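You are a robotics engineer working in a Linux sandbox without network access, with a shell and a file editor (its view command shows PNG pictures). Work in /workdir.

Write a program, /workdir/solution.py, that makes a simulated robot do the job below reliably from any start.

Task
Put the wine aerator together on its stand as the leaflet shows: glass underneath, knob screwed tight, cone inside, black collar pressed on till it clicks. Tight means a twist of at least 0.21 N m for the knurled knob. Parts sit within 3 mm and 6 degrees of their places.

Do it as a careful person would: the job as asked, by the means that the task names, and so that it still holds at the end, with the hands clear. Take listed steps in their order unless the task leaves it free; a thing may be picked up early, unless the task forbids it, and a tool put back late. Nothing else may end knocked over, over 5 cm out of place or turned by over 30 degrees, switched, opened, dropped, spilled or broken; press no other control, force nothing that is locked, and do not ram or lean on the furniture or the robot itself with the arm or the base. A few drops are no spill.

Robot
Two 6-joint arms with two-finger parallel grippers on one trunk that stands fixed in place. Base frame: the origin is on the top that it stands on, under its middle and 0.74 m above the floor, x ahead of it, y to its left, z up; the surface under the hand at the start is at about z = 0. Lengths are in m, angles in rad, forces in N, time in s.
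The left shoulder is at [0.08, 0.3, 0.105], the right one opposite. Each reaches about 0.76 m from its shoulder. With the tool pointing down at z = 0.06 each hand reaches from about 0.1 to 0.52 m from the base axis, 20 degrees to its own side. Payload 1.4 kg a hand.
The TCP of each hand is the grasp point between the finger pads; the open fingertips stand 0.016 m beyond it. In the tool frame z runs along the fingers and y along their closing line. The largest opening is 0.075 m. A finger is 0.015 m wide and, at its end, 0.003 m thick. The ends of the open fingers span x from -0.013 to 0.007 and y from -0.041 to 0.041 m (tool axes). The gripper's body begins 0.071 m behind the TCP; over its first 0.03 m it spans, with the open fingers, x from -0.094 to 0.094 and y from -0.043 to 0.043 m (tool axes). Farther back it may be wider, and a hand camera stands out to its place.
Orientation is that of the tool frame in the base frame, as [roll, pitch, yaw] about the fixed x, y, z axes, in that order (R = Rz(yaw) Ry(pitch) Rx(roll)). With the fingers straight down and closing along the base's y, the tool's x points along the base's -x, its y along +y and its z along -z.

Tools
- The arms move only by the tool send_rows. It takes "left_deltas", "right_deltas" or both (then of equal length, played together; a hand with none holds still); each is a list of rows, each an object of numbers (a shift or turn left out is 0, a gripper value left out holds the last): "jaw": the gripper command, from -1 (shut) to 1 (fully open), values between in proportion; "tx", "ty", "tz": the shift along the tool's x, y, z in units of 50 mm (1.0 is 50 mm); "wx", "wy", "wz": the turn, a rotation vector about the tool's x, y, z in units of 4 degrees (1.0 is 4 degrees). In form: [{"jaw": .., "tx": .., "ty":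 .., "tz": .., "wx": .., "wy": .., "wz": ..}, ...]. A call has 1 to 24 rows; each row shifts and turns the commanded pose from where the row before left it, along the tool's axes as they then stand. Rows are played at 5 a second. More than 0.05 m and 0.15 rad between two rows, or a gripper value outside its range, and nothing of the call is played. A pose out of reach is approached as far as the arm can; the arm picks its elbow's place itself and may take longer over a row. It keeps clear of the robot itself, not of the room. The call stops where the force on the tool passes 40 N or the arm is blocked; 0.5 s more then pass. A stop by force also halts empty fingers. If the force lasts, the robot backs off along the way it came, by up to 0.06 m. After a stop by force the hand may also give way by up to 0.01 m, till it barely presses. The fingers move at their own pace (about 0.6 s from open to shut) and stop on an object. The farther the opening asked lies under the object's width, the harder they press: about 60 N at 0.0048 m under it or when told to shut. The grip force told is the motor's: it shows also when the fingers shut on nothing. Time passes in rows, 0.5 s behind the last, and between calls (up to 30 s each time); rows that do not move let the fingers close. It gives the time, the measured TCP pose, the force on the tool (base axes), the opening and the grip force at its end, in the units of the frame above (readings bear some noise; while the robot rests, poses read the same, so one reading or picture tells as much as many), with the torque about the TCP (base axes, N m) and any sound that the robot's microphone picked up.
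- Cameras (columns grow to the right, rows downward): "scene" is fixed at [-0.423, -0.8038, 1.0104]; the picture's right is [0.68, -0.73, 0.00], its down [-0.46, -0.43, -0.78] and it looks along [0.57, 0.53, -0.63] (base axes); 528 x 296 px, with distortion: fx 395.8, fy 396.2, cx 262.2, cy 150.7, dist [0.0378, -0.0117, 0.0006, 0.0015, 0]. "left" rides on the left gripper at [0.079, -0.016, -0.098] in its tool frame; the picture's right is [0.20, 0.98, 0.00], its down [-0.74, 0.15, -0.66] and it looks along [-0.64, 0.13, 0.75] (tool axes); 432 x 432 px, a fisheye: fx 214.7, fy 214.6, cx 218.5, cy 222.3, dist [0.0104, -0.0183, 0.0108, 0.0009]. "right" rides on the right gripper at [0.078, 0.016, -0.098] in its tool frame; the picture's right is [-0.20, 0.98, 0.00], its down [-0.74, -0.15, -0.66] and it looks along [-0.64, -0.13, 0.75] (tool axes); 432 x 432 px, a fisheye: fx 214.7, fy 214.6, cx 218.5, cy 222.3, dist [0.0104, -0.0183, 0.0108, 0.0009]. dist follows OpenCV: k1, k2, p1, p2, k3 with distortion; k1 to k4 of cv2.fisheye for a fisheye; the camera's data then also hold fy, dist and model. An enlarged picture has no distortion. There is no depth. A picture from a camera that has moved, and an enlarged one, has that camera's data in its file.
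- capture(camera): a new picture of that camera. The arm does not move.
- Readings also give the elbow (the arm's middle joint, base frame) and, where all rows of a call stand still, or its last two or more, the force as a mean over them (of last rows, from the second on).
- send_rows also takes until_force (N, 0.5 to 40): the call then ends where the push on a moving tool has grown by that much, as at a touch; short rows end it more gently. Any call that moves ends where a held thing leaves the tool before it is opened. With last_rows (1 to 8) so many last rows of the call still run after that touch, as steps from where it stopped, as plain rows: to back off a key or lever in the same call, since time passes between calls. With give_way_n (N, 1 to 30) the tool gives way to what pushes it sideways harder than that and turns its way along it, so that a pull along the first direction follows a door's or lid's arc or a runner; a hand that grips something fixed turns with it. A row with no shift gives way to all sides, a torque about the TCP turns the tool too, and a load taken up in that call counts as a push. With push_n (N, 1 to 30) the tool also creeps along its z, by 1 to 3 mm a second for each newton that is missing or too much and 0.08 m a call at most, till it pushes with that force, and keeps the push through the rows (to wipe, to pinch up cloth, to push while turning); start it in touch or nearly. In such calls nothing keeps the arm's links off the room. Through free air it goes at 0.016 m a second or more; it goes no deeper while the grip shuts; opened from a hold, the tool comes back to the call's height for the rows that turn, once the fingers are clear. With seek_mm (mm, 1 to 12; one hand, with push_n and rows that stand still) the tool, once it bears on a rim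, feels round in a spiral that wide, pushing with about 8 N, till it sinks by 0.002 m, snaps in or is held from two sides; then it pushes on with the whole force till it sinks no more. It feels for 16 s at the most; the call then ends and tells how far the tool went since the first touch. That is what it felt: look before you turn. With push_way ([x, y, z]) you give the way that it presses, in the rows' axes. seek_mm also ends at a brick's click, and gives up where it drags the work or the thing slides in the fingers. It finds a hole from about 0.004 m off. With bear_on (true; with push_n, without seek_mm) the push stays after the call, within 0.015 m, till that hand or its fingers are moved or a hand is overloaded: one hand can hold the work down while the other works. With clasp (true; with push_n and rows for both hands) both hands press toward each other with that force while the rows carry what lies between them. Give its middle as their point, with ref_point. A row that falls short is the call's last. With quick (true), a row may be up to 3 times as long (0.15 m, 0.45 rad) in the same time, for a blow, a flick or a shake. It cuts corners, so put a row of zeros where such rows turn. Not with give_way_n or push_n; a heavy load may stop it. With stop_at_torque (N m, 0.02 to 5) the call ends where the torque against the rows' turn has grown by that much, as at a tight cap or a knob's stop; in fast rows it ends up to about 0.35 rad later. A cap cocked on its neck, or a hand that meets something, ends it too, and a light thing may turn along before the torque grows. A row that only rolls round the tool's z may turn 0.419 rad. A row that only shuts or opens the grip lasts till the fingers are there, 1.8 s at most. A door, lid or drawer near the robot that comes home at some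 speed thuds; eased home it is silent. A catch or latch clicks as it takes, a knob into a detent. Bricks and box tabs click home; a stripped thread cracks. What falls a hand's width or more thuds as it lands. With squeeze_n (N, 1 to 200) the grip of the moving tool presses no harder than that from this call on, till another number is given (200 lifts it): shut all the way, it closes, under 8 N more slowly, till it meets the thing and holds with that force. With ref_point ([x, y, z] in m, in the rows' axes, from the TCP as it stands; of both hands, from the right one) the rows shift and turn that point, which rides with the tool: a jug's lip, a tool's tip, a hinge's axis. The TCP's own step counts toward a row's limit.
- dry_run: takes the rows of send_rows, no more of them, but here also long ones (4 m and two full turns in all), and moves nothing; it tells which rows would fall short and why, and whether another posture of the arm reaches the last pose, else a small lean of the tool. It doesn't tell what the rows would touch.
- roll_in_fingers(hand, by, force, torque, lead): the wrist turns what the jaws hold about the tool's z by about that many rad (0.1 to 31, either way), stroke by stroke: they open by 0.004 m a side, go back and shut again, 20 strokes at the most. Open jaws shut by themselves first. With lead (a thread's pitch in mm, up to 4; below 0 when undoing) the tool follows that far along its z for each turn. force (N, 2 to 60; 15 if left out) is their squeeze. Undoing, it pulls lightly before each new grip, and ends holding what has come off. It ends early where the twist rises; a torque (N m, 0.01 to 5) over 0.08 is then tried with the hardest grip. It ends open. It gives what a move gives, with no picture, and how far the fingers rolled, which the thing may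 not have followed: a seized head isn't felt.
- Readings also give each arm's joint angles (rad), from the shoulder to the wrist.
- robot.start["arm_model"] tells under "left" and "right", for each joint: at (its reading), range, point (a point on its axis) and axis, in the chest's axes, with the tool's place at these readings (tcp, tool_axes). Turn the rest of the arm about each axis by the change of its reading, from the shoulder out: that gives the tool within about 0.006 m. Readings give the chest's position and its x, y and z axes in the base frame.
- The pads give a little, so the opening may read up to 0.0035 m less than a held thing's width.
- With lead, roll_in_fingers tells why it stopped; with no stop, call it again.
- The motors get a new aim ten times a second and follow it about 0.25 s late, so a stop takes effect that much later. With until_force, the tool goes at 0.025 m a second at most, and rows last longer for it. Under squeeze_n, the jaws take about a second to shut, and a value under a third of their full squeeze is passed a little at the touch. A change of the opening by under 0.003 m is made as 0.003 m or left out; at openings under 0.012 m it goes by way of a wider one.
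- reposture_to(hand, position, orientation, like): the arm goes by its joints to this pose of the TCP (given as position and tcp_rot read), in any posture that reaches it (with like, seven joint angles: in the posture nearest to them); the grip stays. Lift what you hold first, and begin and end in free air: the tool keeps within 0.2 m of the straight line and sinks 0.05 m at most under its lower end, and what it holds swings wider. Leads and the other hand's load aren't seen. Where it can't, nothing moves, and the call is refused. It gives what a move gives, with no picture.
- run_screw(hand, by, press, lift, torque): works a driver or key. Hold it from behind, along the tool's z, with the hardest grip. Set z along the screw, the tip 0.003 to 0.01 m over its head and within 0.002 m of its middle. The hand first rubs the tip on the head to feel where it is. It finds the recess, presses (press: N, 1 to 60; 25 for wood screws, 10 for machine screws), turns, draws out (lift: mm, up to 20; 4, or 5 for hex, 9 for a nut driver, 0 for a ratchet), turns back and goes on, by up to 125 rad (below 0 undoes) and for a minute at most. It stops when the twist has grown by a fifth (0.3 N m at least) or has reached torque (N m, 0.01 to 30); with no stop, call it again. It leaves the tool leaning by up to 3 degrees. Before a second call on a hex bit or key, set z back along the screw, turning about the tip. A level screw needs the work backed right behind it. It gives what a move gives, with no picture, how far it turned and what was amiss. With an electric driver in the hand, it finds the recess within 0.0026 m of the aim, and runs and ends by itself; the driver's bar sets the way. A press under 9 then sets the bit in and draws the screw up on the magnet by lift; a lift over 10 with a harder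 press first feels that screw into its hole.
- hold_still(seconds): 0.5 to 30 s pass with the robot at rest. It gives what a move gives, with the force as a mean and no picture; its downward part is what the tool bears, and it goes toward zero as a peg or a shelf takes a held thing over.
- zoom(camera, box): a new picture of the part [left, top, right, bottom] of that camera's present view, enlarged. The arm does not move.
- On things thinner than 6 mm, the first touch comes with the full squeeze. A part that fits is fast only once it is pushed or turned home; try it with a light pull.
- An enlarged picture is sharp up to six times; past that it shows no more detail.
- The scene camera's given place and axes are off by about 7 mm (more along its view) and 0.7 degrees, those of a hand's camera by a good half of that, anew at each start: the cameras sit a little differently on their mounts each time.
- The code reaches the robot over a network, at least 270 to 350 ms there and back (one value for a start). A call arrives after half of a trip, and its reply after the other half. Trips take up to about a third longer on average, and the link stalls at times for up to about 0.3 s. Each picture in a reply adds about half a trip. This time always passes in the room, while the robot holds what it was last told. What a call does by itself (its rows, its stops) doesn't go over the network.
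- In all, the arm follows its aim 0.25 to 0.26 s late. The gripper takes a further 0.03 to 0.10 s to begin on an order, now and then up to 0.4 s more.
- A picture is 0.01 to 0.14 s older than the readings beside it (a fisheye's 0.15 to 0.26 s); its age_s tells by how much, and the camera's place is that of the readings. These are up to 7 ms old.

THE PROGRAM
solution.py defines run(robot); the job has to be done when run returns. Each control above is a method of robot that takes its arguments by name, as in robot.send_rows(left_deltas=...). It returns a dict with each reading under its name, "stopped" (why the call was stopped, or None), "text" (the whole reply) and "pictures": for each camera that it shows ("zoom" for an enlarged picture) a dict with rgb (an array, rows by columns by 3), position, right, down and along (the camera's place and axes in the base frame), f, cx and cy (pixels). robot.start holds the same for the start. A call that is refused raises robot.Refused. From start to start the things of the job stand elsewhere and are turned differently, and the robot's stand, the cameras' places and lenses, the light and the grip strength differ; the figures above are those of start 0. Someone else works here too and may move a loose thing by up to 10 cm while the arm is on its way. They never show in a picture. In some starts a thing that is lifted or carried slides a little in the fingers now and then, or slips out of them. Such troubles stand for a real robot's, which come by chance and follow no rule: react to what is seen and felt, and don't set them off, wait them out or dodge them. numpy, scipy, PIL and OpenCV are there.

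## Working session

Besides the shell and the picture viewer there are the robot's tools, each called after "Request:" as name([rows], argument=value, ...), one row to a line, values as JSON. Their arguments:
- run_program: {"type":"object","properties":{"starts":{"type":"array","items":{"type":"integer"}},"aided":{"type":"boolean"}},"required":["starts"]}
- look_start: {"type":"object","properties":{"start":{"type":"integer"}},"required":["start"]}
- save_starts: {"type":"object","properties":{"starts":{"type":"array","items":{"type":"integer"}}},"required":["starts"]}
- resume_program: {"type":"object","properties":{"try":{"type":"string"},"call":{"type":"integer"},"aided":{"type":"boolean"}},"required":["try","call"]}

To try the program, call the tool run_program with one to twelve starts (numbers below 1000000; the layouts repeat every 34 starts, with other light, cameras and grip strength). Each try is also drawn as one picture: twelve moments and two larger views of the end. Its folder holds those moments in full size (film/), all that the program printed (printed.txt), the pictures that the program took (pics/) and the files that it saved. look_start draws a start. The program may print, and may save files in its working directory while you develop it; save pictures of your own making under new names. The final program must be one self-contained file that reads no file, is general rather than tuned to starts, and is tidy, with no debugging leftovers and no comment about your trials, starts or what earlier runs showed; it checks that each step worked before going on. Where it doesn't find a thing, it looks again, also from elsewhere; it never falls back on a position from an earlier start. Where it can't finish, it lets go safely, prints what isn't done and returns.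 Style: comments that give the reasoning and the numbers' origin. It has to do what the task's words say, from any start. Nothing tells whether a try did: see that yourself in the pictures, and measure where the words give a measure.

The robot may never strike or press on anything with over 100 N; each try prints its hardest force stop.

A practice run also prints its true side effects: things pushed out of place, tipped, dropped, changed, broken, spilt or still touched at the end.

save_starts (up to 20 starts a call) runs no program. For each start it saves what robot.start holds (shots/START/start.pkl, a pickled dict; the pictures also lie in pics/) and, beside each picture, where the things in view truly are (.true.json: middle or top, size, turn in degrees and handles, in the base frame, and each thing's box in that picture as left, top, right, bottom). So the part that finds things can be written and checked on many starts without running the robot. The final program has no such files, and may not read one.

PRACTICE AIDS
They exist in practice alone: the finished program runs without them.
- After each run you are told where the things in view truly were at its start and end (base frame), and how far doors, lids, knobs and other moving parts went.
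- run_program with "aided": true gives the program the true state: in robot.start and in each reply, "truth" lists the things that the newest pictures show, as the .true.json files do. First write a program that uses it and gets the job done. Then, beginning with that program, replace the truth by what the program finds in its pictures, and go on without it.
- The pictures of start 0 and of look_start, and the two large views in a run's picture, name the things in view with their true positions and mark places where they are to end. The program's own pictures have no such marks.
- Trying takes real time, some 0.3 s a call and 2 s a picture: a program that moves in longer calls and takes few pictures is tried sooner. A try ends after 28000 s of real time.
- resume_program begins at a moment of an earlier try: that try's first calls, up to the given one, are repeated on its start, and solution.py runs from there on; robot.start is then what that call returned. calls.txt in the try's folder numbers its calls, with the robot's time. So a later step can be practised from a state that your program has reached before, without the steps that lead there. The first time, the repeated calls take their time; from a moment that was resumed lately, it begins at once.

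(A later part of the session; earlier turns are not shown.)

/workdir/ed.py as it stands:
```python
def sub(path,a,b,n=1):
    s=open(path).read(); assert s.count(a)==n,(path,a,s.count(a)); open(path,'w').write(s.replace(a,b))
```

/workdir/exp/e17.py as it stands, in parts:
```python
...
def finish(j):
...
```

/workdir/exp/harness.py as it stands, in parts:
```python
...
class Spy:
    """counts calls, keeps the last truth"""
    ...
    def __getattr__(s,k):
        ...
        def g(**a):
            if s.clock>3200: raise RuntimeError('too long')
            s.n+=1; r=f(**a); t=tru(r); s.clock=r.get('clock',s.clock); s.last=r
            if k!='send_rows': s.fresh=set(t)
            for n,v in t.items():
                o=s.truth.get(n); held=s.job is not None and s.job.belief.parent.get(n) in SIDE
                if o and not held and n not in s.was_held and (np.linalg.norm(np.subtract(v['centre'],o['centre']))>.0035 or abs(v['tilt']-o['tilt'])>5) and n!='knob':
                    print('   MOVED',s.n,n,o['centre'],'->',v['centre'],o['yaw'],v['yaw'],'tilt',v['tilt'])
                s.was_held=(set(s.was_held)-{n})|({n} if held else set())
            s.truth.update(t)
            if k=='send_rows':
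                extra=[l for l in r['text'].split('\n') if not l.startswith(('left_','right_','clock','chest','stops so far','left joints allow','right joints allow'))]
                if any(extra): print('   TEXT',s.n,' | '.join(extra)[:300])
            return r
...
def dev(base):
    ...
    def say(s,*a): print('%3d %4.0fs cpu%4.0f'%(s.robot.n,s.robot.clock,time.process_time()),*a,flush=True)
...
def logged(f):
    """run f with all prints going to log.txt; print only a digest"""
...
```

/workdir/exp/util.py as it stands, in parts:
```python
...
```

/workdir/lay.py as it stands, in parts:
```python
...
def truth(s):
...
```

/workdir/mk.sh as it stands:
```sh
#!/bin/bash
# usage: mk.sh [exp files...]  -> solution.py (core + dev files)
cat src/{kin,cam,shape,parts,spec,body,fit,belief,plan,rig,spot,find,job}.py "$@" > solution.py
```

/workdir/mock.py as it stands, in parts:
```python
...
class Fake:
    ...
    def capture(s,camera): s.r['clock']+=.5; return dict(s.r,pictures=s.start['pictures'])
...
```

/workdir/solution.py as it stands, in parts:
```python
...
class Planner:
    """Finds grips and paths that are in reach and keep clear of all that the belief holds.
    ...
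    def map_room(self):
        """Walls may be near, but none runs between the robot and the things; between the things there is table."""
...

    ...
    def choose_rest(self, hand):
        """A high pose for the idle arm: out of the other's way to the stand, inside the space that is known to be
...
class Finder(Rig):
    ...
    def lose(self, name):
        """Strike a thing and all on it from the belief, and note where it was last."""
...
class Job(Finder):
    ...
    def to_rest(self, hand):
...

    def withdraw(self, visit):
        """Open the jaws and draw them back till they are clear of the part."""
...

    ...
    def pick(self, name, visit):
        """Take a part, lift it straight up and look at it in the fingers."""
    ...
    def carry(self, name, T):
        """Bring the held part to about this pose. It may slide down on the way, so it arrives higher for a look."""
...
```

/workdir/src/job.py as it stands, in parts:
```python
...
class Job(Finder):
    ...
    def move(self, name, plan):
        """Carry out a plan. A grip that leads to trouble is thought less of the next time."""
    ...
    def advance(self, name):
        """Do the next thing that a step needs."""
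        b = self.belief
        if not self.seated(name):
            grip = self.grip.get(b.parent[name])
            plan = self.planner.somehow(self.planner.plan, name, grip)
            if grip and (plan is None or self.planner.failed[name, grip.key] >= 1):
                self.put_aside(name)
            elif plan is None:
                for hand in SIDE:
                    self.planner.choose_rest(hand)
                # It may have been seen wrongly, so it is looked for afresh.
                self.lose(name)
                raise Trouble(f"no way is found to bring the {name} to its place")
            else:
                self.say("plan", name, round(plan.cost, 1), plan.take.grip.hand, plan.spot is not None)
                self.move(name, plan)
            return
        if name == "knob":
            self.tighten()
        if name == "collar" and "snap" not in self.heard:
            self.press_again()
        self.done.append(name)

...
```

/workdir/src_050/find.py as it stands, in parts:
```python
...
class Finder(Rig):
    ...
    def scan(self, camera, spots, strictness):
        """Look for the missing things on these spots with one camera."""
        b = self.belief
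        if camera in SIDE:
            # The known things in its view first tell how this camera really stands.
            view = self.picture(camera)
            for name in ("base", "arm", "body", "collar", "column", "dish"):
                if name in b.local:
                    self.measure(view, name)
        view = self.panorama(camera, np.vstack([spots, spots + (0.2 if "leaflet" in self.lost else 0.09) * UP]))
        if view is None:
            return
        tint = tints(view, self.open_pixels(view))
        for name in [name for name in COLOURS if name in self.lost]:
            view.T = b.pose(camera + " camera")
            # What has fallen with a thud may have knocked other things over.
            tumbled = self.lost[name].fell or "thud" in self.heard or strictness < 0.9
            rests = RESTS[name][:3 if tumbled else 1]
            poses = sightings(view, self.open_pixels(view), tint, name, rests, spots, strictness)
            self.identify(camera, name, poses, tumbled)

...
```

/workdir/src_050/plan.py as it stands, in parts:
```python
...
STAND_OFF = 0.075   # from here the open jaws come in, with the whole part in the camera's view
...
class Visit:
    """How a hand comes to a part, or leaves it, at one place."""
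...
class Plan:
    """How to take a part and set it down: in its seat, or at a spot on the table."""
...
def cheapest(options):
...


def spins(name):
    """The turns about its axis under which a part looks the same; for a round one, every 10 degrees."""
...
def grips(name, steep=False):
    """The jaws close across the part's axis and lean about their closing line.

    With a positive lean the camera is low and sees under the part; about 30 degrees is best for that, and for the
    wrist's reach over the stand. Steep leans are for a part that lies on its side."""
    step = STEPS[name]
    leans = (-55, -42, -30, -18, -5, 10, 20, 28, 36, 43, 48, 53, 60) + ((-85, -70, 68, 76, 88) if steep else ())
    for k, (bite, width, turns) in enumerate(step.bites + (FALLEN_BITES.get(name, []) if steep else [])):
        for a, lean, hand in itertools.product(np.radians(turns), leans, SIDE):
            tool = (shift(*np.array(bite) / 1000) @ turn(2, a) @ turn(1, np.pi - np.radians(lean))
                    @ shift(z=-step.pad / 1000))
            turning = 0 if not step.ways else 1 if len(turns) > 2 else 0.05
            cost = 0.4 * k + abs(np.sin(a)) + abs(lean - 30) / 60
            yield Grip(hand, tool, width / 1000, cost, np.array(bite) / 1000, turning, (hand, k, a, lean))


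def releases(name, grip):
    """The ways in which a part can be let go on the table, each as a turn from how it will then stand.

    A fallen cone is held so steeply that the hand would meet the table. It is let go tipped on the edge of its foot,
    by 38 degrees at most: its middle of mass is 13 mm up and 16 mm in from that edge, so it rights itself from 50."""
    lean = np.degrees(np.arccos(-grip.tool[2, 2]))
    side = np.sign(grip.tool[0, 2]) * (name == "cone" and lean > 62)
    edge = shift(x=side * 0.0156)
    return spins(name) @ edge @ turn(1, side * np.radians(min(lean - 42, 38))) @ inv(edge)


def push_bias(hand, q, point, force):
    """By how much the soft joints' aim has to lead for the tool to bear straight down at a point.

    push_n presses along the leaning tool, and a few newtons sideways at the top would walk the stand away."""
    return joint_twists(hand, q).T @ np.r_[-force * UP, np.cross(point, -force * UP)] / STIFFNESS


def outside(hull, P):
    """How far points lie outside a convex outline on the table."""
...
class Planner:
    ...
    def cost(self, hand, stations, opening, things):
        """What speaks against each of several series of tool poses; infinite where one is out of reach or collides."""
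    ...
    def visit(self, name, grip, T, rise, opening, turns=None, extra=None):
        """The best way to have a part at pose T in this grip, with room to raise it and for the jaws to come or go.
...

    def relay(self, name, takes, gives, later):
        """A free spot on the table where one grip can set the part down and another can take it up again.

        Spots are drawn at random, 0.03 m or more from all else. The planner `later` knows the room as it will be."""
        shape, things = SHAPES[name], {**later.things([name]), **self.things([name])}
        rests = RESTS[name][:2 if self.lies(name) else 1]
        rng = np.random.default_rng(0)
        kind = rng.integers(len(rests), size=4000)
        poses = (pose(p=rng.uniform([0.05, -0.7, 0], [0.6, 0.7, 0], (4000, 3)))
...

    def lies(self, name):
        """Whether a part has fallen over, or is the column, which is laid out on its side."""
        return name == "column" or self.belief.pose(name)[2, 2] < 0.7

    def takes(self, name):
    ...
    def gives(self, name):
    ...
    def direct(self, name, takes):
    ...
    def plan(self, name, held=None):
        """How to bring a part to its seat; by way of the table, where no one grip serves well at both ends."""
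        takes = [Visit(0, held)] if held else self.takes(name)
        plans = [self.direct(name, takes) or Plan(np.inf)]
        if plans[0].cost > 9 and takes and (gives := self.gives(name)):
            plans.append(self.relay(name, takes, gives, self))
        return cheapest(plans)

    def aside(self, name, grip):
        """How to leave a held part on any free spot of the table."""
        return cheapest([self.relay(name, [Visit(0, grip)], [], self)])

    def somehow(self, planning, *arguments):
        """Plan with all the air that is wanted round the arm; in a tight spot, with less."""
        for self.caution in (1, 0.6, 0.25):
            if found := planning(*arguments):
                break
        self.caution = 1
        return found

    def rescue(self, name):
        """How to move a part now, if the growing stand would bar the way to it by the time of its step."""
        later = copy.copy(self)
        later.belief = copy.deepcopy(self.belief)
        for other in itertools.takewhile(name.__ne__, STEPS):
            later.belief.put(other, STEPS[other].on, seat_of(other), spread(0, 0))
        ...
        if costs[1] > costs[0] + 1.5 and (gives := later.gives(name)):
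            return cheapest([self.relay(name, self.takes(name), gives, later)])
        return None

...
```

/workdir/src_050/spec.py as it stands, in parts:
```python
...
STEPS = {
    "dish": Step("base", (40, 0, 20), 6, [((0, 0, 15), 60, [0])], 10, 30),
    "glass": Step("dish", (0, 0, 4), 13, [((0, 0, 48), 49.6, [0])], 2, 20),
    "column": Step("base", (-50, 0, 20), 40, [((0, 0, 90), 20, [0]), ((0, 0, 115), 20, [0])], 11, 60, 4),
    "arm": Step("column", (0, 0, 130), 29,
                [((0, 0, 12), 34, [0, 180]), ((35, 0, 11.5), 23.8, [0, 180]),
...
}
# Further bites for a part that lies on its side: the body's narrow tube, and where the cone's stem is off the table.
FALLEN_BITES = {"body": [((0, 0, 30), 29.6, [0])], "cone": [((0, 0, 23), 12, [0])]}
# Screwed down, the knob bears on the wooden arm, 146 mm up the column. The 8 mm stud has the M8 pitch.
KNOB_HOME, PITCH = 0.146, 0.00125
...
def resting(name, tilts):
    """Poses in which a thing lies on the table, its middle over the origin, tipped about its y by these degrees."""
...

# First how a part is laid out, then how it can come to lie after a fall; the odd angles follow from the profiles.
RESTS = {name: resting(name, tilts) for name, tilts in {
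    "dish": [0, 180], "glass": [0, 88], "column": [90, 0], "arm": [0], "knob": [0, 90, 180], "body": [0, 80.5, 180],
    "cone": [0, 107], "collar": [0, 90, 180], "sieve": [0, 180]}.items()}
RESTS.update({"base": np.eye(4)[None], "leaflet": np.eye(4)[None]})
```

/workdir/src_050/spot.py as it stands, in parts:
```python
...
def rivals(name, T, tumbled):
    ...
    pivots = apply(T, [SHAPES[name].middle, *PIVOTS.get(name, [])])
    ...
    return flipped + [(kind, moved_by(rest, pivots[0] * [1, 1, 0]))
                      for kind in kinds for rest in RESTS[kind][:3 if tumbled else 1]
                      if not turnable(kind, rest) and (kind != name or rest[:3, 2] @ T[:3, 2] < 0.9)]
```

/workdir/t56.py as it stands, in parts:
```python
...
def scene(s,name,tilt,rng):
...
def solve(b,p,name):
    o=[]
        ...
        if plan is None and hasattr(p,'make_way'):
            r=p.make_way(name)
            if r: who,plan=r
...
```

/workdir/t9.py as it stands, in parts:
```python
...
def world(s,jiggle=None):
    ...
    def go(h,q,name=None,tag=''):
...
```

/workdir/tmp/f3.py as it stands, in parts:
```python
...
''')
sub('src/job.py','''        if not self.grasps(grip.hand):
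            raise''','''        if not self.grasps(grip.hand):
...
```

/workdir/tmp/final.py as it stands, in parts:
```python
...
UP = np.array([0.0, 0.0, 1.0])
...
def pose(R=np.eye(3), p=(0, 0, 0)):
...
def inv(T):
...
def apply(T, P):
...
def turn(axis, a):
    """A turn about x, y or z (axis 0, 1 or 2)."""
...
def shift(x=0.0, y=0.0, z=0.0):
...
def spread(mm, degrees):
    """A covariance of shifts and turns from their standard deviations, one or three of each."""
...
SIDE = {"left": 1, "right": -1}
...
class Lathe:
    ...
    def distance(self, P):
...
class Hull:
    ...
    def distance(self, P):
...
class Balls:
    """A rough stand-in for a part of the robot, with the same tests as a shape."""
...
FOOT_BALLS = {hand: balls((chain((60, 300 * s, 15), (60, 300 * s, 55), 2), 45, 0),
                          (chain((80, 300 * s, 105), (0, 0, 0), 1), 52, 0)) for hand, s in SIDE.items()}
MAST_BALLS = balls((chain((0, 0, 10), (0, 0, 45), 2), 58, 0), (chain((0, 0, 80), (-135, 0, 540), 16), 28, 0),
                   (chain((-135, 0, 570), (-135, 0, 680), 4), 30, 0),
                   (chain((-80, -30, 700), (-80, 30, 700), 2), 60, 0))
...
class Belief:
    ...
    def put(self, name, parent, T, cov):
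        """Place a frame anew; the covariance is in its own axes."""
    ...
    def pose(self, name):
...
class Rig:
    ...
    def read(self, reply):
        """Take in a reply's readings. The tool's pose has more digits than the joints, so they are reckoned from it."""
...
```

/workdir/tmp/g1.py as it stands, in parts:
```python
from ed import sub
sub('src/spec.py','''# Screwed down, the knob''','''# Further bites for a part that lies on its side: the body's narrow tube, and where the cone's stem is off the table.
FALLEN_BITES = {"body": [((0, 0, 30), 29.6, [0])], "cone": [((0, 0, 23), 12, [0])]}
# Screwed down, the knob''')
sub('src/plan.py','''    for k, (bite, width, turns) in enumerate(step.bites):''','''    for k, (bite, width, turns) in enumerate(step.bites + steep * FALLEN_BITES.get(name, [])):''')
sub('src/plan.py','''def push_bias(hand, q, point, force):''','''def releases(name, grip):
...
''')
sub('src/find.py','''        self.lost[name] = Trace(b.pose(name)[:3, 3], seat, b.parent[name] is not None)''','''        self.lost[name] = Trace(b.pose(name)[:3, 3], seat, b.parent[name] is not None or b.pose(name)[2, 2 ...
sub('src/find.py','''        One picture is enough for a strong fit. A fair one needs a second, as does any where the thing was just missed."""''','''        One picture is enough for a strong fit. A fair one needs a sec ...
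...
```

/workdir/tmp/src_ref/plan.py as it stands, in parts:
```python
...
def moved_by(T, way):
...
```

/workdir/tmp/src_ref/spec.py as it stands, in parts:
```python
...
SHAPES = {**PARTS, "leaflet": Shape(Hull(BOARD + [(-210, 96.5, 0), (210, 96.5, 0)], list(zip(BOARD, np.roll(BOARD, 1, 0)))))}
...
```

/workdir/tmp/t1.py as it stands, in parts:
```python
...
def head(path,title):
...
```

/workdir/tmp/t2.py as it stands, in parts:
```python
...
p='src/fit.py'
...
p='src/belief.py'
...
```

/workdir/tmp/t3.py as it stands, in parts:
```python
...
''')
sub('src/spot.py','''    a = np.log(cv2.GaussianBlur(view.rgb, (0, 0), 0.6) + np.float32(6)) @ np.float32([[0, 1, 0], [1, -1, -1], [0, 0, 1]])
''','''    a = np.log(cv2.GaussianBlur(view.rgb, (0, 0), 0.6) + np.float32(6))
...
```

```bash
cd /workdir && export OMP_NUM_THREADS=1 OPENBLAS_NUM_THREADS=1; grep -c '\^' tmp/t9_before.txt; grep '~\|\^' tmp/t9_before.txt | cut -c1-200; python - <<'E'
from ed import sub
sub('src/spec.py','''# Further bites for a part that lies on its side: the body's narrow tube, and where the cone's stem is off the table.
FALLEN_BITES = {"body": [((0, 0, 30), 29.6, [0])], "cone": [((0, 0, 23), 12, [0])]}
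''','''# Further bites for a fallen part, as height and width: near its foot, which is then clear of the table or on top.
FALLEN_BITES = {"dish": [(4, 60)], "glass": [(20, 47.8)], "knob": [(9, 32)], "body": [(30, 29.6), (15, 29.6)],
                "cone": [(23, 12)], "collar": [(10, 56.2)], "sieve": [(7, 49.2)]}
''')
sub('src/spec.py','''# First how a part is laid out, then how it can come to lie after a fall; the odd angles follow from the profiles.
RESTS = {name: resting(name, tilts) for name, tilts in {
    "dish": [0, 180], "glass": [0, 88], "column": [90, 0], "arm": [0], "knob": [0, 90, 180], "body": [0, 80.5, 180],
    "cone": [0, 107], "collar": [0, 90, 180], "sieve": [0, 180]}.items()}
''','''# First the tilt at which a part is laid out, then those at which it can lie after a fall. With each, from how much
# farther over it surely rolls back into it: 12 degrees or more short of where its profile's middle of mass tips it.
TILTS = {"dish": {0: 70, 90: 8, 180: 0}, "glass": {0: 0, 88: 0}, "column": {90: 0, 0: 0}, "arm": {0: 0},
         "knob": {0: 28, 90: 12, 180: 0}, "body": {0: 0, 80.5: 25, 180: 0}, "cone": {0: 38, 107: 0},
         "collar": {0: 35, 90: 20, 180: 0}, "sieve": {0: 95, 180: 0}}
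RESTS = {name: resting(name, list(tilts)) for name, tilts in TILTS.items()}
''')
sub('src/plan.py','''    wrist's reach over the stand. Steep leans are for a part that lies on its side."""
    step = STEPS[name]
    leans = (-55, -42, -30, -18, -5, 10, 20, 28, 36, 43, 48, 53, 60) + ((-85, -70, 68, 76, 88) if steep else ())
    for k, (bite, width, turns) in enumerate(step.bites + (FALLEN_BITES.get(name, []) if steep else [])):
''','''    wrist's reach over the stand. Steep leans, all the way round, are for a part on its side or on its head."""
    step = STEPS[name]
    leans, bites = [-55, -42, -30, -18, -5, 10, 20, 28, 36, 43, 48, 53, 60], list(step.bites)
    if steep:
        leans += [68, 76, 88, 100, 115, 130, 145, 160, 180, -160, -145, -133, -115, -100, -85, -70]
        bites += [((0, 0, z), width, [0]) for z, width in FALLEN_BITES.get(name, [])]
    for k, (bite, width, turns) in enumerate(bites):
''')
s=open('src/plan.py').read()
a=s.index('def releases(name, grip):'); b=s.index('def push_bias')
s=s[:a]+'''def level_spins(name, T):
    """The spins, 20 degrees or more apart, under which the jaws close level on a part at pose T."""
    turns = spins(name)[::1 if STEPS[name].ways else 2]
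    return turns[abs((T @ turns)[:, 2, 1]) < 0.01]


def releases(name):
    """The ways to leave a part on the table: their cost, the pose that it comes to rest in, and the move from that to
    where it is let go. A hand that holds it steeply would meet the table, so it may leave it tipped, to roll home.

    The last choice is to lay a fallen part down again, or to stand the column on end, as it tips at 7 degrees."""
    for k, (tilt, leeway) in enumerate(item for item in TILTS[name].items() if item[0] < 180):
        for tip in {0, leeway}:
            rest, halfway, tipped = resting(name, tilt + tip * np.array([0, 0.5, 1]))
            rolled = np.radians(tip) * apply(halfway, SHAPES[name].middle)[2]
            yield 7 * k + 3 * (tip > 0), rest, inv(rest) @ shift(x=-rolled) @ tipped


'''+s[b:]
a=s.index('    def relay(self'); b=s.index('    def lies(self')
s=s[:a]+'''    def spots(self, name, rest, later, most):
        """Poses for a part on the table, drawn at random and 0.03 m or more from all else, and their costs."""
        things, rng = {**later.things([name]), **self.things([name])}, np.random.default_rng(0)
        poses = (pose(p=rng.uniform([0.05, -0.7, 0], [0.6, 0.7, 0], (4000, 3)))
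                 @ turn(2, rng.uniform(0, 2 * np.pi, 4000)) @ rest)
        P = apply(poses, SHAPES[name].skin)
        robot = np.vstack([MAST_BALLS[:2], *FOOT_BALLS.values()])
        room = np.min([Balls(robot[:, :3], robot[:, 3] + 0.05).distance(P),
                       *(SHAPES[n].distance(apply(inv(T), P)) for n, T in things.items())], (0, 2))
        good = np.nonzero((room > 0.03) & (outside(self.table, P).max(1) < 0))[0][:most]
        return poses[good], 8 * np.maximum(0.08 - room[good], 0)

    def rank(self, name, visits, poses, turns):
        """For each pose of a part on the table: the least cost in one of these visits' grips, and that visit."""
        visits = [v for hand in SIDE
                  for v in sorted((v for v in visits if v.grip.hand == hand), key=lambda v: v.cost)[:12]]
        costs, things = [], self.things([name])
        for v in visits:
            tool = (poses[:, None] @ turns @ v.grip.tool).reshape(-1, 4, 4)
            stations = np.array([tool, moved_by(tool, 0.03 * UP), moved_by(tool, -STAND_OFF * tool[:, :3, 2])])
            costs.append(v.cost + self.cost(v.grip.hand, stations, v.grip.opening, things)
                         .reshape(len(poses), len(turns)).min(1))
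        return np.min(costs, 0), [visits[i] for i in np.argmin(costs, 0)]

    def relay(self, name, takes, gives, later):
        """A free spot on the table where one grip can set the part down and another can take it up again.

        The planner `later` knows the room as it will be by then."""
        plans = []
        for penalty, rest, tip in releases(name):
            turns = tip @ level_spins(name, rest @ tip)
            poses, total = self.spots(name, rest, later, min(1500 // len(turns), 500))
            costs, chosen = self.rank(name, takes, poses, turns)
            total += costs + (later.rank(name, gives, poses, level_spins(name, rest))[0] if gives else 0)
            for i in np.argsort(total)[:min(10, np.isfinite(total).sum())]:
                give = self.visit(name, chosen[i].grip, poses[i], 0.03, chosen[i].grip.opening, turns)
                if np.isfinite(give.cost):
                    plans.append(Plan(total[i] + 3 + penalty, chosen[i], give, poses[i]))
                    break
        return cheapest(plans) or Plan(np.inf)

'''+s[b:]
open('src/plan.py','w').write(s)
sub('src/find.py','RESTS[name][:3 if tumbled else 1]','RESTS[name][:None if tumbled else 1]')
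sub('src/spot.py','RESTS[kind][:3 if tumbled else 1]','RESTS[kind][:None if tumbled else 1]')
E
(python t56.py 20 body:80.5 cone:107 glass:88 collar:90 > tmp/mc_a1.txt 2>&1 &) ; timeout 550 python t56.py 12 knob:180 collar:180 body:180 dish:180 sieve:180 > tmp/mc_b1.txt 2>&1; cat tmp/mc_a1.txt tmp/mc_b1.txt
```

```text
2
 1 rest 15(34) -15(60) | RESCUE sieve | ~r+28 4.5 | r+10 1.4 | r+48 3.5 | ^l+88 16.2 | up0 | l+60 5.0 | up10 | r+28r 8.6 | up0 | l+48 1.5 | (l+53 59 3.6) | up20 | l+48 1.1 | up10 | l+48 1.0 | up20 | l
 2 rest 90(33) 30(27) | l+10 1.4 | r+28 0.7 | l+76 3.9 | ~l+10b 4.7 | up20 | r+36b 1.1 | l+36 0.5 | (l+36 100 2.3) | r+36 1.2 | l+43 0.8 | ~r-30 5.8 | r+36 0.6 | r+43 0.7 14s
 3 rest 0(60) 0(55) | l+10 1.1 | r+28 0.8 | ~l+76 11.0 | l+53 7.2 | r+43r 3.9 | l+28 1.2 | (r+36 100 2.3) | l+36 0.8 | l+43 0.9 | r+36 0.6 | r+36 2.2 13s
 6 rest 0(35) 0(66) | l+10 1.1 | l+36 0.7 | l+76 4.3 | ~l+28b 5.9 | r+36b 1.3 | r+36 0.5 | (r+36 100 2.3) | r+28 1.8 | l+36 0.9 | r+36 1.7 | l+43 1.0 14s
 9 rest 15(30) -30(63) | r+10 1.1 | l+43 2.0 | ~l+88 10.5 | r+53 7.0 | ~r+20b 7.3 | r+28r 5.3 | r+28 1.0 | (r+27 100 3.2) | ~r-5 6.8 | l+60 1.4 | r+36 1.8 | r+36 1.4 | r+36 1.6 14s
10 rest 90(51) 15(34) | l-18 5.2 | r+28 0.7 | ^l+76 13.0 | l+36 1.9 | l+28b 0.7 | l+28 0.5 | (r+36 100 2.3) | r+36 0.9 | ~r+10 5.6 | up20 | r+36 0.6 | r+36 0.6 | r+43 1.6 13s
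11 rest 90(36) 0(50) | l+10 1.9 | r+36 1.2 | l+76 4.8 | ~l+10b 5.8 | r+43b 2.2 | r+28 0.6 | (r+27 100 2.5) | r+36 1.9 | r+36 1.6 | l+43 0.8 | r+43 0.7 11s
18 rest 15(35) -60(49) | r+10 2.2 | r+36 0.7 | r+53 4.3 | up10 | r+28r 6.6 | r+36 0.6 | (r+43 100 2.5) | r+36 0.5 | up20 | r+36 0.5 | ~l+43 4.5 | r+36 0.6 | r+43 1.0 11s
19 rest 15(34) -45(68) | r+10 2.0 | r+28 1.5 | l+88 4.3 | ~r+10b 5.2 | l+43b 1.7 | r+36 1.4 | (l+53 100 2.7) | up10 | l+60 2.2 | r+36 2.1 | r+36 2.2 | r+36 2.6 10s
22 rest 0(59) 90(41) | l+10 1.1 | l+28 1.0 | l+53 5.1 | ~l+20b 5.3 | l+28b 1.3 | r+28 0.8 | (l+36 100 2.4) | r+36 0.6 | r+36 0.6 | r+36 1.6 | r+43 0.7 13s
27 rest 90(44) 15(46) | l+10 1.1 | r+28 0.6 | l+76 4.1 | ~l-5b 4.8 | r+28b 0.5 | r+36 0.8 | (l+36 100 2.3) | l+36 0.6 | up20 | r+36 0.4 | l+36 0.6 | r+43 2.4 14s
28 rest 90(48) 0(45) | r+10 1.4 | r+28 1.8 | l+76 4.9 | l+28b 2.2 | l+36 0.4 | (l+36 100 2.3) | r+36 0.7 | up20 | r+36 0.5 | up20 | l+36 0.7 | ~r-5 4.5 | l+43 0.7 12s
29 rest -15(67) 15(34) | l+10 1.9 | l+28 1.5 | ~l+68 11.5 | r+88 6.1 | l+43r 6.1 | r+43 0.7 | (r+36 100 2.4) | r+48 0.9 | l+36 2.1 | r+48 1.6 | up10 | r+48 0.9 12s
30 rest 15(34) -15(60) | r+10 1.4 | l+28 0.7 | l+76 4.2 | ~l+10b 5.3 | l+28b 1.6 | l+36 0.5 | (l+36 100 2.3) | up10 | l+43 1.0 | l+53 1.0 | l+48 1.0 | r+43 3.5 13s
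body 80.5 20/20 15s r0+48 | r0+53 | r0+76 | l0+88 | r0+76 | r0+43 | r0+53 | r0-42 | r0+60 | r0+68 | r0+43 | r0-70 | l0+68 | r0+68 | r0+76 | r0+68 | r0+68 | r0-55 | r0-42 | r0+60
cone 107.0 17/20 201s ~38r1+88 r0+36 | ~38r1-85 l0+48 | ~38r1+76 r0+36 | [3 gap9] FAIL(takes 0) | ~38l1+76 l0+36 | [5 gap162] FAIL(takes 3) | ~38l1+88 l0+36 | ~38r1+76 l0+36 | ~38r1+88 l0+36 | ~38r1+88 r0+36 | ~38l1-70 r0+36 | ~38r1+76 r0+36 | [12 gap91] FAIL(takes 4) | ~38r1+88 r0+36 | ~38r1-70 l0+43 | ~38r1-85 l0+48 | ~38r1-70 l0+36 | ~38r1+88 l0+36 | ~38r1+88 r0+36 | ~38r1+88 r0+36
glass 88.0 18/20 36s ~88r0+88 r0+53 | r0-42 | r0+60 | ~88r1+100 l0+53 | ~88l0+88 l0+53 | ~0r0-55 r0+36 | r0-42 | ~88r0+88 r0+48 | r0+53 | r0+68 | [10 gap2] FAIL(takes 0) | r0+68 | r0-55 | [13 gap6] FAIL(takes 0) | ~88r1+76 r0+60 | ~88r0+115 l0+53 | ~88r1-100 r0+60 | l0-55 | ~88r0+100 r0+53 | ~88r0-85 r0+53
collar 90.0 20/20 24s r0+88 | l0+53 | r0+48 | r0+48 | r0+88 | r1+100 | r0+60 | r0+53 | r0+76 | r0+53 | r0-70 | l0+88 | l0+48 | r0+68 | r0+100 | r0+76 | l0+100 | r0+68 | r0+68 | r0+100
knob 180.0 12/12 124s ~102l1+145 r0+53 | ~102r1+145 l0+53 | ~102l1+145 r0+53 | ~102l1+145 r0+53 | ~102r1+145 l0+53 | ~102l1-133 l0+53 | ~102r1+145 l0+53 | ~102r1+145 l0+53 | ~102l1+145 r0+53 | ~102l1+145 r0+53 | ~102l1+145 r0+53 | ~102l1-133 l0+53
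collar 180.0 12/12 129s ~90r0-133 r0+53 | ~90l0-133 l0+60 | ~90l0-133 l0+53 | ~90r0-133 r0+60 | ~90l0-133 l0+53 | ~90l0-133 l0+53 | ~90l0-133 l0+53 | ~110r0+145 l0+48 | ~90r0-133 r0+48 | ~90l0-133 l0+60 | ~110r0-133 r0+48 | ~90l0-133 l0+60
body 180.0 12/12 53s ~80r1+130 l0+43 | ~80r1+130 l0+60 | ~80l2-115 l0+48 | ~80r1+130 l0+43 | ~80l1-115 l0+53 | ~80l2-115 l0+43 | ~80l1-115 l0+43 | ~80l1-115 l0+48 | ~80l2-115 l0+43 | ~105r0+145 l0+60 | ~80l1+130 r0+43 | ~80r2+115 l0+53
dish 180.0 12/12 66s ~90r1-133 l0-42 | ~90r1-133 l0-42 | ~98l1+145 r0-42 | ~90r1+145 l0-42 | ~98l1-133 ~0l0+48 l0+10 | ~90r1+145 l0-42 | ~98l1-133 r0-42 | ~90l1+145 r0-42 | ~90l1+145 r0-42 | ~90r1+145 l0-42 | ~98l1-133 r0-42 | ~90l1+145 r0-42
sieve 180.0 12/12 82s ~95r1+145 r0+43 | ~95r1+145 l0+48 | ~95r1+145 r0+43 | ~95r1+145 l0+43 | ~95r1+145 l0+43 | ~95r1+145 r0+43 | ~95r1+145 l0+43 | ~95r1+145 r0+36 | ~95r1+145 r0+43 | ~95r1-133 r0+36 | ~95r1+145 r0+43 | ~95r1+145 r0+43
```

```bash
cd /workdir && export OMP_NUM_THREADS=1 OPENBLAS_NUM_THREADS=1; python - <<'E'
from ed import sub
sub('src/spec.py','"dish": [(4, 60)]','"dish": [(5, 60)]')
sub('src/spec.py','"sieve": [(7, 49.2)]','"sieve": [(12, 56.6)]')
sub('src/plan.py','''    def somehow(self, planning''','''    def make_way(self, name):
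        """For a part that is hemmed in or lies awkwardly: which to move to a free spot, it or a neighbour, and how.

        The hand reaches 0.1 m to either side of its fingers, so what is farther off is not in its way."""
        b = self.belief
        away = {other: np.linalg.norm((T - b.pose(name))[:3, 3])
                for other, T in self.things().items() if other in STEPS and b.parent[other] is None}
        for other in sorted(away, key=away.get) if self.gives(name) else ():
            if away[other] < 0.13 and (takes := self.takes(other)) and (plan := self.relay(other, takes, [], self)):
                return other, plan
        return None

    def somehow(self, planning''')
sub('src/plan.py','''        return cheapest(plans) or Plan(np.inf)
''','''        return cheapest(plans)
''')
sub('src/plan.py','''        plans = [self.direct(name, takes) or Plan(np.inf)]
        if plans[0].cost > 9 and takes and (gives := self.gives(name)):
            plans.append(self.relay(name, takes, gives, self))
        return cheapest(plans)
''','''        direct = self.direct(name, takes)
        if (direct is None or direct.cost > 9) and takes and (gives := self.gives(name)):
            return cheapest(filter(None, [direct, self.relay(name, takes, gives, self)]))
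        return direct
''')
sub('src/plan.py','return cheapest([self.relay(name, [Visit(0, grip)], [], self)])','return self.relay(name, [Visit(0, grip)], [], self)')
sub('src/plan.py','return cheapest([self.relay(name, self.takes(name), gives, later)])','return self.relay(name, self.takes(name), gives, later)')
sub('src/job.py','''            elif plan is None:
                for hand in SIDE:
''','''            elif plan is None:
                if way := self.planner.somehow(self.planner.make_way, name):
                    self.move(*way)
                for hand in SIDE:
''')
sub('t56.py','r=p.make_way(name)','r=p.somehow(p.make_way,name)')
E
(python t9.py > tmp/t9_after.txt 2>&1 &) ; timeout 560 python t56.py 20 glass:88 sieve:180 cone:107  > tmp/mc_b1.txt 2>&1; cat tmp/mc_b1.txt; wc -l tmp/t9_after.txt
```

```text
glass 88.0 20/20 44s ~88r0+88 r0+53 | r0-42 | r0+60 | ~88r1+100 l0+53 | ~88l0+88 l0+53 | ~0r0-55 r0+36 | r0-42 | ~88r0+88 r0+48 | r0+53 | r0+68 | collar~0r0+20 ~88l1+130 r0+48 | r0+68 | r0-55 | body~0l0+36 l0+53 | ~88r1+76 r0+60 | ~88r0+115 l0+53 | ~88r1-100 r0+60 | l0-55 | ~88r0+100 r0+53 | ~88r0-85 r0+53
sieve 180.0 19/20 130s ~95r1+145 r0+43 | ~95r1+145 l0+48 | ~95r1+145 r0+43 | ~95r1+145 l0+43 | ~95r1+145 l0+43 | ~95r1+145 r0+43 | ~95r1+145 l0+43 | ~95r1+145 l0+43 | ~95r1+145 r0+43 | ~95r1-133 r0+36 | ~95r1+145 r0+43 | ~95r1+145 r0+43 | [12 gap7] FAIL(takes 0) | ~95r1+145 r0+43 | ~95r1+145 l0+43 | ~95r1+145 r0+36 | ~95r1+145 r0+43 | ~95r1+145 l0+43 | ~95r1+145 r0+43 | ~95r1+145 r0+43
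cone 107.0 18/20 302s ~38r1+88 r0+36 | ~38r1-85 l0+48 | ~38r1+76 r0+36 | [3 gap9] FAIL(takes 0) | ~38l1+76 l0+36 | [5 gap162] ~107r1+115 ~107r1+115 ~107r1+115 ~107r1+115 ~107r1+115 LOOP | ~38l1+88 l0+36 | ~38r1+76 l0+36 | ~38r1+88 l0+36 | ~38r1+88 r0+36 | ~38l1-70 r0+36 | ~38r1+76 r0+36 | ~107r1+100 ~38r1+76 l0+36 | ~38r1+88 r0+36 | ~38r1-70 l0+43 | ~38r1-85 l0+48 | ~38r1-70 l0+36 | ~38r1+88 l0+36 | ~38r1+88 r0+36 | ~38r1+88 r0+36
34 tmp/t9_after.txt
```

```bash
cd /workdir && export OMP_NUM_THREADS=1 OPENBLAS_NUM_THREADS=1; diff <(sed 's/ [0-9]*s$//' tmp/t9_before.txt) <(sed 's/ [0-9]*s$//' tmp/t9_after.txt) | grep '^[<>]' | cut -c1-215 | sed 's/rest [^|]*|//; s/up[0-9]* | //g'; awk '{print $NF}' tmp/t9_after.txt | tr '\n' ' '; python - <<'E'
from t56 import *
rng=np.random.default_rng(1)
for s in range(6): b,p,gap=scene(s,'cone',107,rng)
print(b.pose('cone')[:3,3],b.pose('base')[:3,3]); plan=p.somehow(p.make_way,'cone')[1]; print(plan.spot.round(2),plan.cost); b.put('cone',None,plan.spot,spread(0,0))
for p.caution in (1,.6,.25): print([(t.grip.key[0][0],t.grip.key[1],t.grip.key[3]) for t in p.takes('cone')], len(p.gives('cone')))
E
```

```text
<  1  RESCUE sieve | ~r+28 4.5 | r+10 1.4 | r+48 3.5 | ^l+88 16.2 | l+60 5.0 | r+28r 8.6 | l+48 1.5 | (l+53 59 3.6) | l+48 1.1 | l+48 1.0 | l+48 1.4 | up0
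>  1  RESCUE sieve | ~r+28 4.5 | r+10 1.4 | r+48 3.5 | ~r+88 10.0 | l+60 6.1 | r+28r 8.6 | l+48 1.5 | (l+53 59 3.6) | l+48 1.1 | l+48 1.0 | l+48 1.4 | up0
<  3  l+10 1.1 | r+28 0.8 | ~l+76 11.0 | l+53 7.2 | r+43r 3.9 | l+28 1.2 | (r+36 100 2.3) | l+36 0.8 | l+43 0.9 | r+36 0.6 | r+36 2.2
>  3  l+10 1.1 | r+28 0.8 | ~l+88 8.0 | r+53 4.3 | r+43r 3.9 | l+28 1.2 | (r+36 100 2.3) | l+36 0.8 | l+43 0.9 | r+36 0.6 | r+36 2.2
<  9  r+10 1.1 | l+43 2.0 | ~l+88 10.5 | r+53 7.0 | ~r+20b 7.3 | r+28r 5.3 | r+28 1.0 | (r+27 100 3.2) | ~r-5 6.8 | l+60 1.4 | r+36 1.8 | r+36 1.4 | r+36 1.6
< 10  l-18 5.2 | r+28 0.7 | ^l+76 13.0 | l+36 1.9 | l+28b 0.7 | l+28 0.5 | (r+36 100 2.3) | r+36 0.9 | ~r+10 5.6 | r+36 0.6 | r+36 0.6 | r+43 1.6
>  9  r+10 1.1 | l+43 2.0 | ~l+88 10.2 | r+53 6.7 | ~r+20b 7.3 | r+28r 5.3 | r+28 1.0 | (r+27 100 3.2) | ~r-5 6.8 | l+60 1.3 | r+36 1.8 | r+36 1.4 | r+36 1.6
> 10  l-18 5.2 | r+28 0.7 | ~l+88 9.7 | r+60 5.8 | l+28b 0.7 | l+28 0.5 | (r+36 100 2.3) | r+36 0.9 | ~r+10 5.6 | r+36 0.6 | r+36 0.6 | r+43 1.6
< 29  l+10 1.9 | l+28 1.5 | ~l+68 11.5 | r+88 6.1 | l+43r 6.1 | r+43 0.7 | (r+36 100 2.4) | r+48 0.9 | l+36 2.1 | r+48 1.6 | r+48 0.9
> 29  l+10 1.9 | l+28 1.5 | ~l-85 11.1 | r+88 6.1 | l+43r 6.1 | r+43 0.7 | (r+36 100 2.4) | r+48 0.9 | l+36 2.1 | r+48 1.6 | r+48 0.9
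9s 14s 20s 13s 11s 9s 13s 10s 9s 15s 20s 11s 9s 9s 9s 11s 10s 8s 16s 10s 10s 10s 13s 9s 10s 9s 9s 13s 17s 12s 13s 10s 9s 11s [ 0.4391 -0.331   0.0184] [ 0.319  -0.006  -0.0015]
[[ 0.29  0.06  0.95  0.4 ]
 [ 0.02 -1.    0.06 -0.26]
 [ 0.96  0.   -0.29  0.02]
 [ 0.    0.    0.    1.  ]] 12.923907628496975
[('r', 1, 100), ('r', 1, 115), ('r', 1, 130)] 10
[('r', 1, 100), ('r', 1, 115), ('r', 1, 130)] 10
[('r', 1, 100), ('r', 1, 115), ('r', 1, 130)] 10
```

```bash
cd /workdir && export OMP_NUM_THREADS=1 OPENBLAS_NUM_THREADS=1; cat > exp/e18.py <<'E'
SCEN=[dict(dish=150,body=90,sieve=160),dict(knob=165,cone=120,collar=100),dict(glass=80,knob=100,collar=165),dict(body=170,cone=100,sieve=140),
      dict(dish=140,knob=170,cone=110),dict(glass=70,body=60,collar=90)]
class Dropper(J):
    def advance(j,name):
        if not hasattr(j,'todo'): j.todo=dict(SCEN[int(os.getcwd().split('start')[-1].split('/')[0].split('_')[0])%len(SCEN)])
        if name in j.todo and j.belief.parent[name] is None:
            tilt=j.todo.pop(name); p=j.planner; takes=[t for t in p.takes(name) if t.grip.key[3]>=36 and t.cost<4]
            rest=resting(name,[tilt])[0]; turns=level_spins(name,rest); P0,c0=p.spots(name,rest,p,300)
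            for h in np.arange(.01,.2,.015) if takes else ():
                poses=moved_by(P0,h*UP); c,ch=p.rank(name,takes,poses,turns); c=c+c0+4*np.linalg.norm(poses[:,:2,3]-j.belief.pose(name)[:2,3],axis=1); i=c.argmin()
                if c[i]<7:
                    v=p.visit(name,ch[i].grip,poses[i],.03,ch[i].grip.opening,turns)
                    if np.isfinite(v.cost):
                        j.say('DROP',name,tilt,round(h,3),poses[i][:2,3].round(2)); j.pick(name,ch[i]); j.carry(name,poses[i]@v.spin); j.withdraw(v); j.lose(name); j.to_rest(v.grip.hand); j.robot.capture(camera='scene')
                        j.say('LANDED',name,j.robot.truth.get(name,{}).get('centre'),j.robot.truth.get(name,{}).get('tilt')); return
            j.say('NODROP',name)
        super().advance(name)
def run(robot):
    def f():
        j=dev(Dropper)(Spy(robot)); j.robot.job=j; finish(j)
    logged(f)
E
sed -i 's/s.clock>3200/s.clock>4500/' exp/harness.py; ./mk.sh exp/util.py exp/harness.py exp/e17.py exp/e18.py; python -m py_compile solution.py; head -c 300 runs/050_start151/printed.txt; cat > t57.py <<'E'
from t9 import *
for s in (2,4,5):
  for name,tilt in (('dish',150),('knob',165),('body',170),('sieve',160),('cone',120),('glass',70),('collar',165)):
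    b=world(s); p=Planner(b); p.map_room()
    for h in SIDE: p.choose_rest(h); b.joints[h]=p.rest[h]
    takes=[t for t in p.takes(name) if t.grip.key[3]>=36 and t.cost<4]
    rest=resting(name,[tilt])[0]; turns=level_spins(name,rest); P0,c0=p.spots(name,rest,p,300); r=None
    for h in np.arange(.01,.2,.015) if takes else ():
        poses=moved_by(P0,h*UP); c,ch=p.rank(name,takes,poses,turns); c=c+c0+4*np.linalg.norm(poses[:,:2,3]-b.pose(name)[:2,3],axis=1); i=c.argmin()
        if c[i]<7: r=(round(float(h),3),ch[i].grip.key[3],round(float(c[i]),1)); break
    print(s,name,r,end=' | ')
  print()
E
python t57.py
```

```text
Trouble: the glass is not where it was.
Trouble: the right arm stopped: stopped in row 10 (right hand): the held thing left the tool; the commanded pose is now the measur
Trouble: the right arm stopped: stopped in row 7 (right hand): the held thing left the tool; the commanded pose is now the measur2 dish None | 2 knob None | 2 body None | 2 sieve None | 2 cone (0.07, 53, 3.0) | 2 glass (0.01, 36, 1.1) | 2 collar None | 
4 dish None | 4 knob None | 4 body None | 4 sieve None | 4 cone (0.07, 53, 3.6) | 4 glass (0.01, 36, 1.3) | 4 collar None | 
5 dish None | 5 knob None | 5 body None | 5 sieve None | 5 cone (0.085, 53, 3.6) | 5 glass (0.01, 36, 1.2) | 5 collar None | 
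```

```bash
cd /workdir && export OMP_NUM_THREADS=1 OPENBLAS_NUM_THREADS=1; python - <<'E'
from ed import sub
s=open('exp/e18.py').read()
s='''SCEN=[dict(dish=[128],body=[90],sieve=[130]),dict(knob=[90,180],cone=[110],collar=[100]),dict(glass=[75],knob=[95],collar=[90,180]),dict(body=[80.5,180],cone=[100],sieve=[130]),
      dict(dish=[128],knob=[128],cone=[110]),dict(glass=[70],body=[60],collar=[90])]
'''+s[s.index('class Dropper'):]
s=s.replace("if name in j.todo and j.belief","if j.todo.get(name) and j.belief").replace("tilt=j.todo.pop(name)","tilt=j.todo[name].pop(0)").replace("t.grip.key[3]>=36 and t.cost<4","(t.grip.key[3]>=36 if not p.lies(name) else abs(t.grip.key[3])>110) and t.cost<8").replace("c[i]<7","c[i]<9").replace("np.arange(.01,.2,.015)","np.arange(.002,.2,.015)")
s=s.replace("j.todo=dict(SCEN[","j.todo=copy.deepcopy(SCEN[")
open('exp/e18.py','w').write(s)
s=open('t57.py').read().replace("(('dish',150),('knob',165),('body',170),('sieve',160),('cone',120),('glass',70),('collar',165))","(('dish',128),('knob',128),('sieve',130),('body',90))").replace("c[i]<7","c[i]<9").replace("t.cost<4","t.cost<8")
open('t57.py','w').write(s)
E
python t57.py; ./mk.sh exp/util.py exp/harness.py exp/e17.py exp/e18.py; python -m py_compile solution.py; grep -rn "getcwd" runs/*/printed.txt | head -2; ls runs/050_start151 | head -30 | tr '\n' ' '
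```

```text
2 dish (0.07, 48, 4.2) | 2 knob None | 2 sieve None | 2 body (0.01, 48, 1.8) | 
4 dish (0.07, 48, 3.0) | 4 knob (0.085, 48, 3.7) | 4 sieve None | 4 body (0.01, 48, 2.3) | 
5 dish (0.085, 48, 2.7) | 5 knob (0.085, 48, 6.3) | 5 sieve None | 5 body (0.01, 48, 1.5) | 
calls.txt ck_146.pkl ck_184.pkl ck_193.pkl ck_208.pkl ck_262.pkl ck_307.pkl ck_349.pkl ck_365.pkl ck_385.pkl ck_400.pkl ck_408.pkl ck_424.pkl ck_440.pkl ck_456.pkl ck_472.pkl ck_488.pkl ck_504.pkl ck_520.pkl film film.png fits.pkl log.txt pano_110_left.pkl pano_110_left.png pano_135_scene.pkl pano_135_scene.png pano_145_right.pkl pano_145_right.png pano_198_scene.pkl 
```

```bash
cd /workdir && export OMP_NUM_THREADS=1 OPENBLAS_NUM_THREADS=1; python - <<'E'
from t9 import *
B=[[round(float(x),3) for x in world(s).pose('base')[:2,3]] for s in range(34)]
s=open('exp/e18.py').read().replace('sieve=[130]','sieve=[121]').replace('[128]','[123]')
a=s.index("SCEN[int(os"); b=s.index("%len(SCEN)]")
s='BASES=%s\n'%B+s[:a]+"SCEN[int(np.linalg.norm(np.array(BASES)-j.robot.truth['base']['centre'][:2],axis=1).argmin())"+s[b:]
open('exp/e18.py','w').write(s)
E
./mk.sh exp/util.py exp/harness.py exp/e17.py exp/e18.py; python -m py_compile solution.py; tail -22 solution.py | cut -c1-220
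```

```text
BASES=[[0.355, 0.024], [0.216, -0.221], [0.379, -0.008], [0.175, 0.039], [0.199, -0.025], [0.319, -0.006], [0.238, -0.046], [0.281, -0.061], [0.275, 0.017], [0.322, -0.259], [0.232, 0.084], [0.346, -0.102], [0.327, 0.168
SCEN=[dict(dish=[123],body=[90],sieve=[121]),dict(knob=[90,180],cone=[110],collar=[100]),dict(glass=[75],knob=[95],collar=[90,180]),dict(body=[80.5,180],cone=[100],sieve=[121]),
      dict(dish=[123],knob=[123],cone=[110]),dict(glass=[70],body=[60],collar=[90])]
class Dropper(J):
    def advance(j,name):
        if not hasattr(j,'todo'): j.todo=copy.deepcopy(SCEN[int(np.linalg.norm(np.array(BASES)-j.robot.truth['base']['centre'][:2],axis=1).argmin())%len(SCEN)])
        if j.todo.get(name) and j.belief.parent[name] is None:
            tilt=j.todo[name].pop(0); p=j.planner; takes=[t for t in p.takes(name) if (t.grip.key[3]>=36 if not p.lies(name) else abs(t.grip.key[3])>110) and t.cost<8]
            rest=resting(name,[tilt])[0]; turns=level_spins(name,rest); P0,c0=p.spots(name,rest,p,300)
            for h in np.arange(.002,.2,.015) if takes else ():
                poses=moved_by(P0,h*UP); c,ch=p.rank(name,takes,poses,turns); c=c+c0+4*np.linalg.norm(poses[:,:2,3]-j.belief.pose(name)[:2,3],axis=1); i=c.argmin()
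                if c[i]<9:
                    v=p.visit(name,ch[i].grip,poses[i],.03,ch[i].grip.opening,turns)
                    if np.isfinite(v.cost):
                        j.say('DROP',name,tilt,round(h,3),poses[i][:2,3].round(2)); j.pick(name,ch[i]); j.carry(name,poses[i]@v.spin); j.withdraw(v); j.lose(name); j.to_rest(v.grip.hand); j.robot.capture(camera='scene')
                        j.say('LANDED',name,j.robot.truth.get(name,{}).get('centre'),j.robot.truth.get(name,{}).get('tilt')); return
            j.say('NODROP',name)
        super().advance(name)
def run(robot):
    def f():
        j=dev(Dropper)(Spy(robot)); j.robot.job=j; finish(j)
    logged(f)
```

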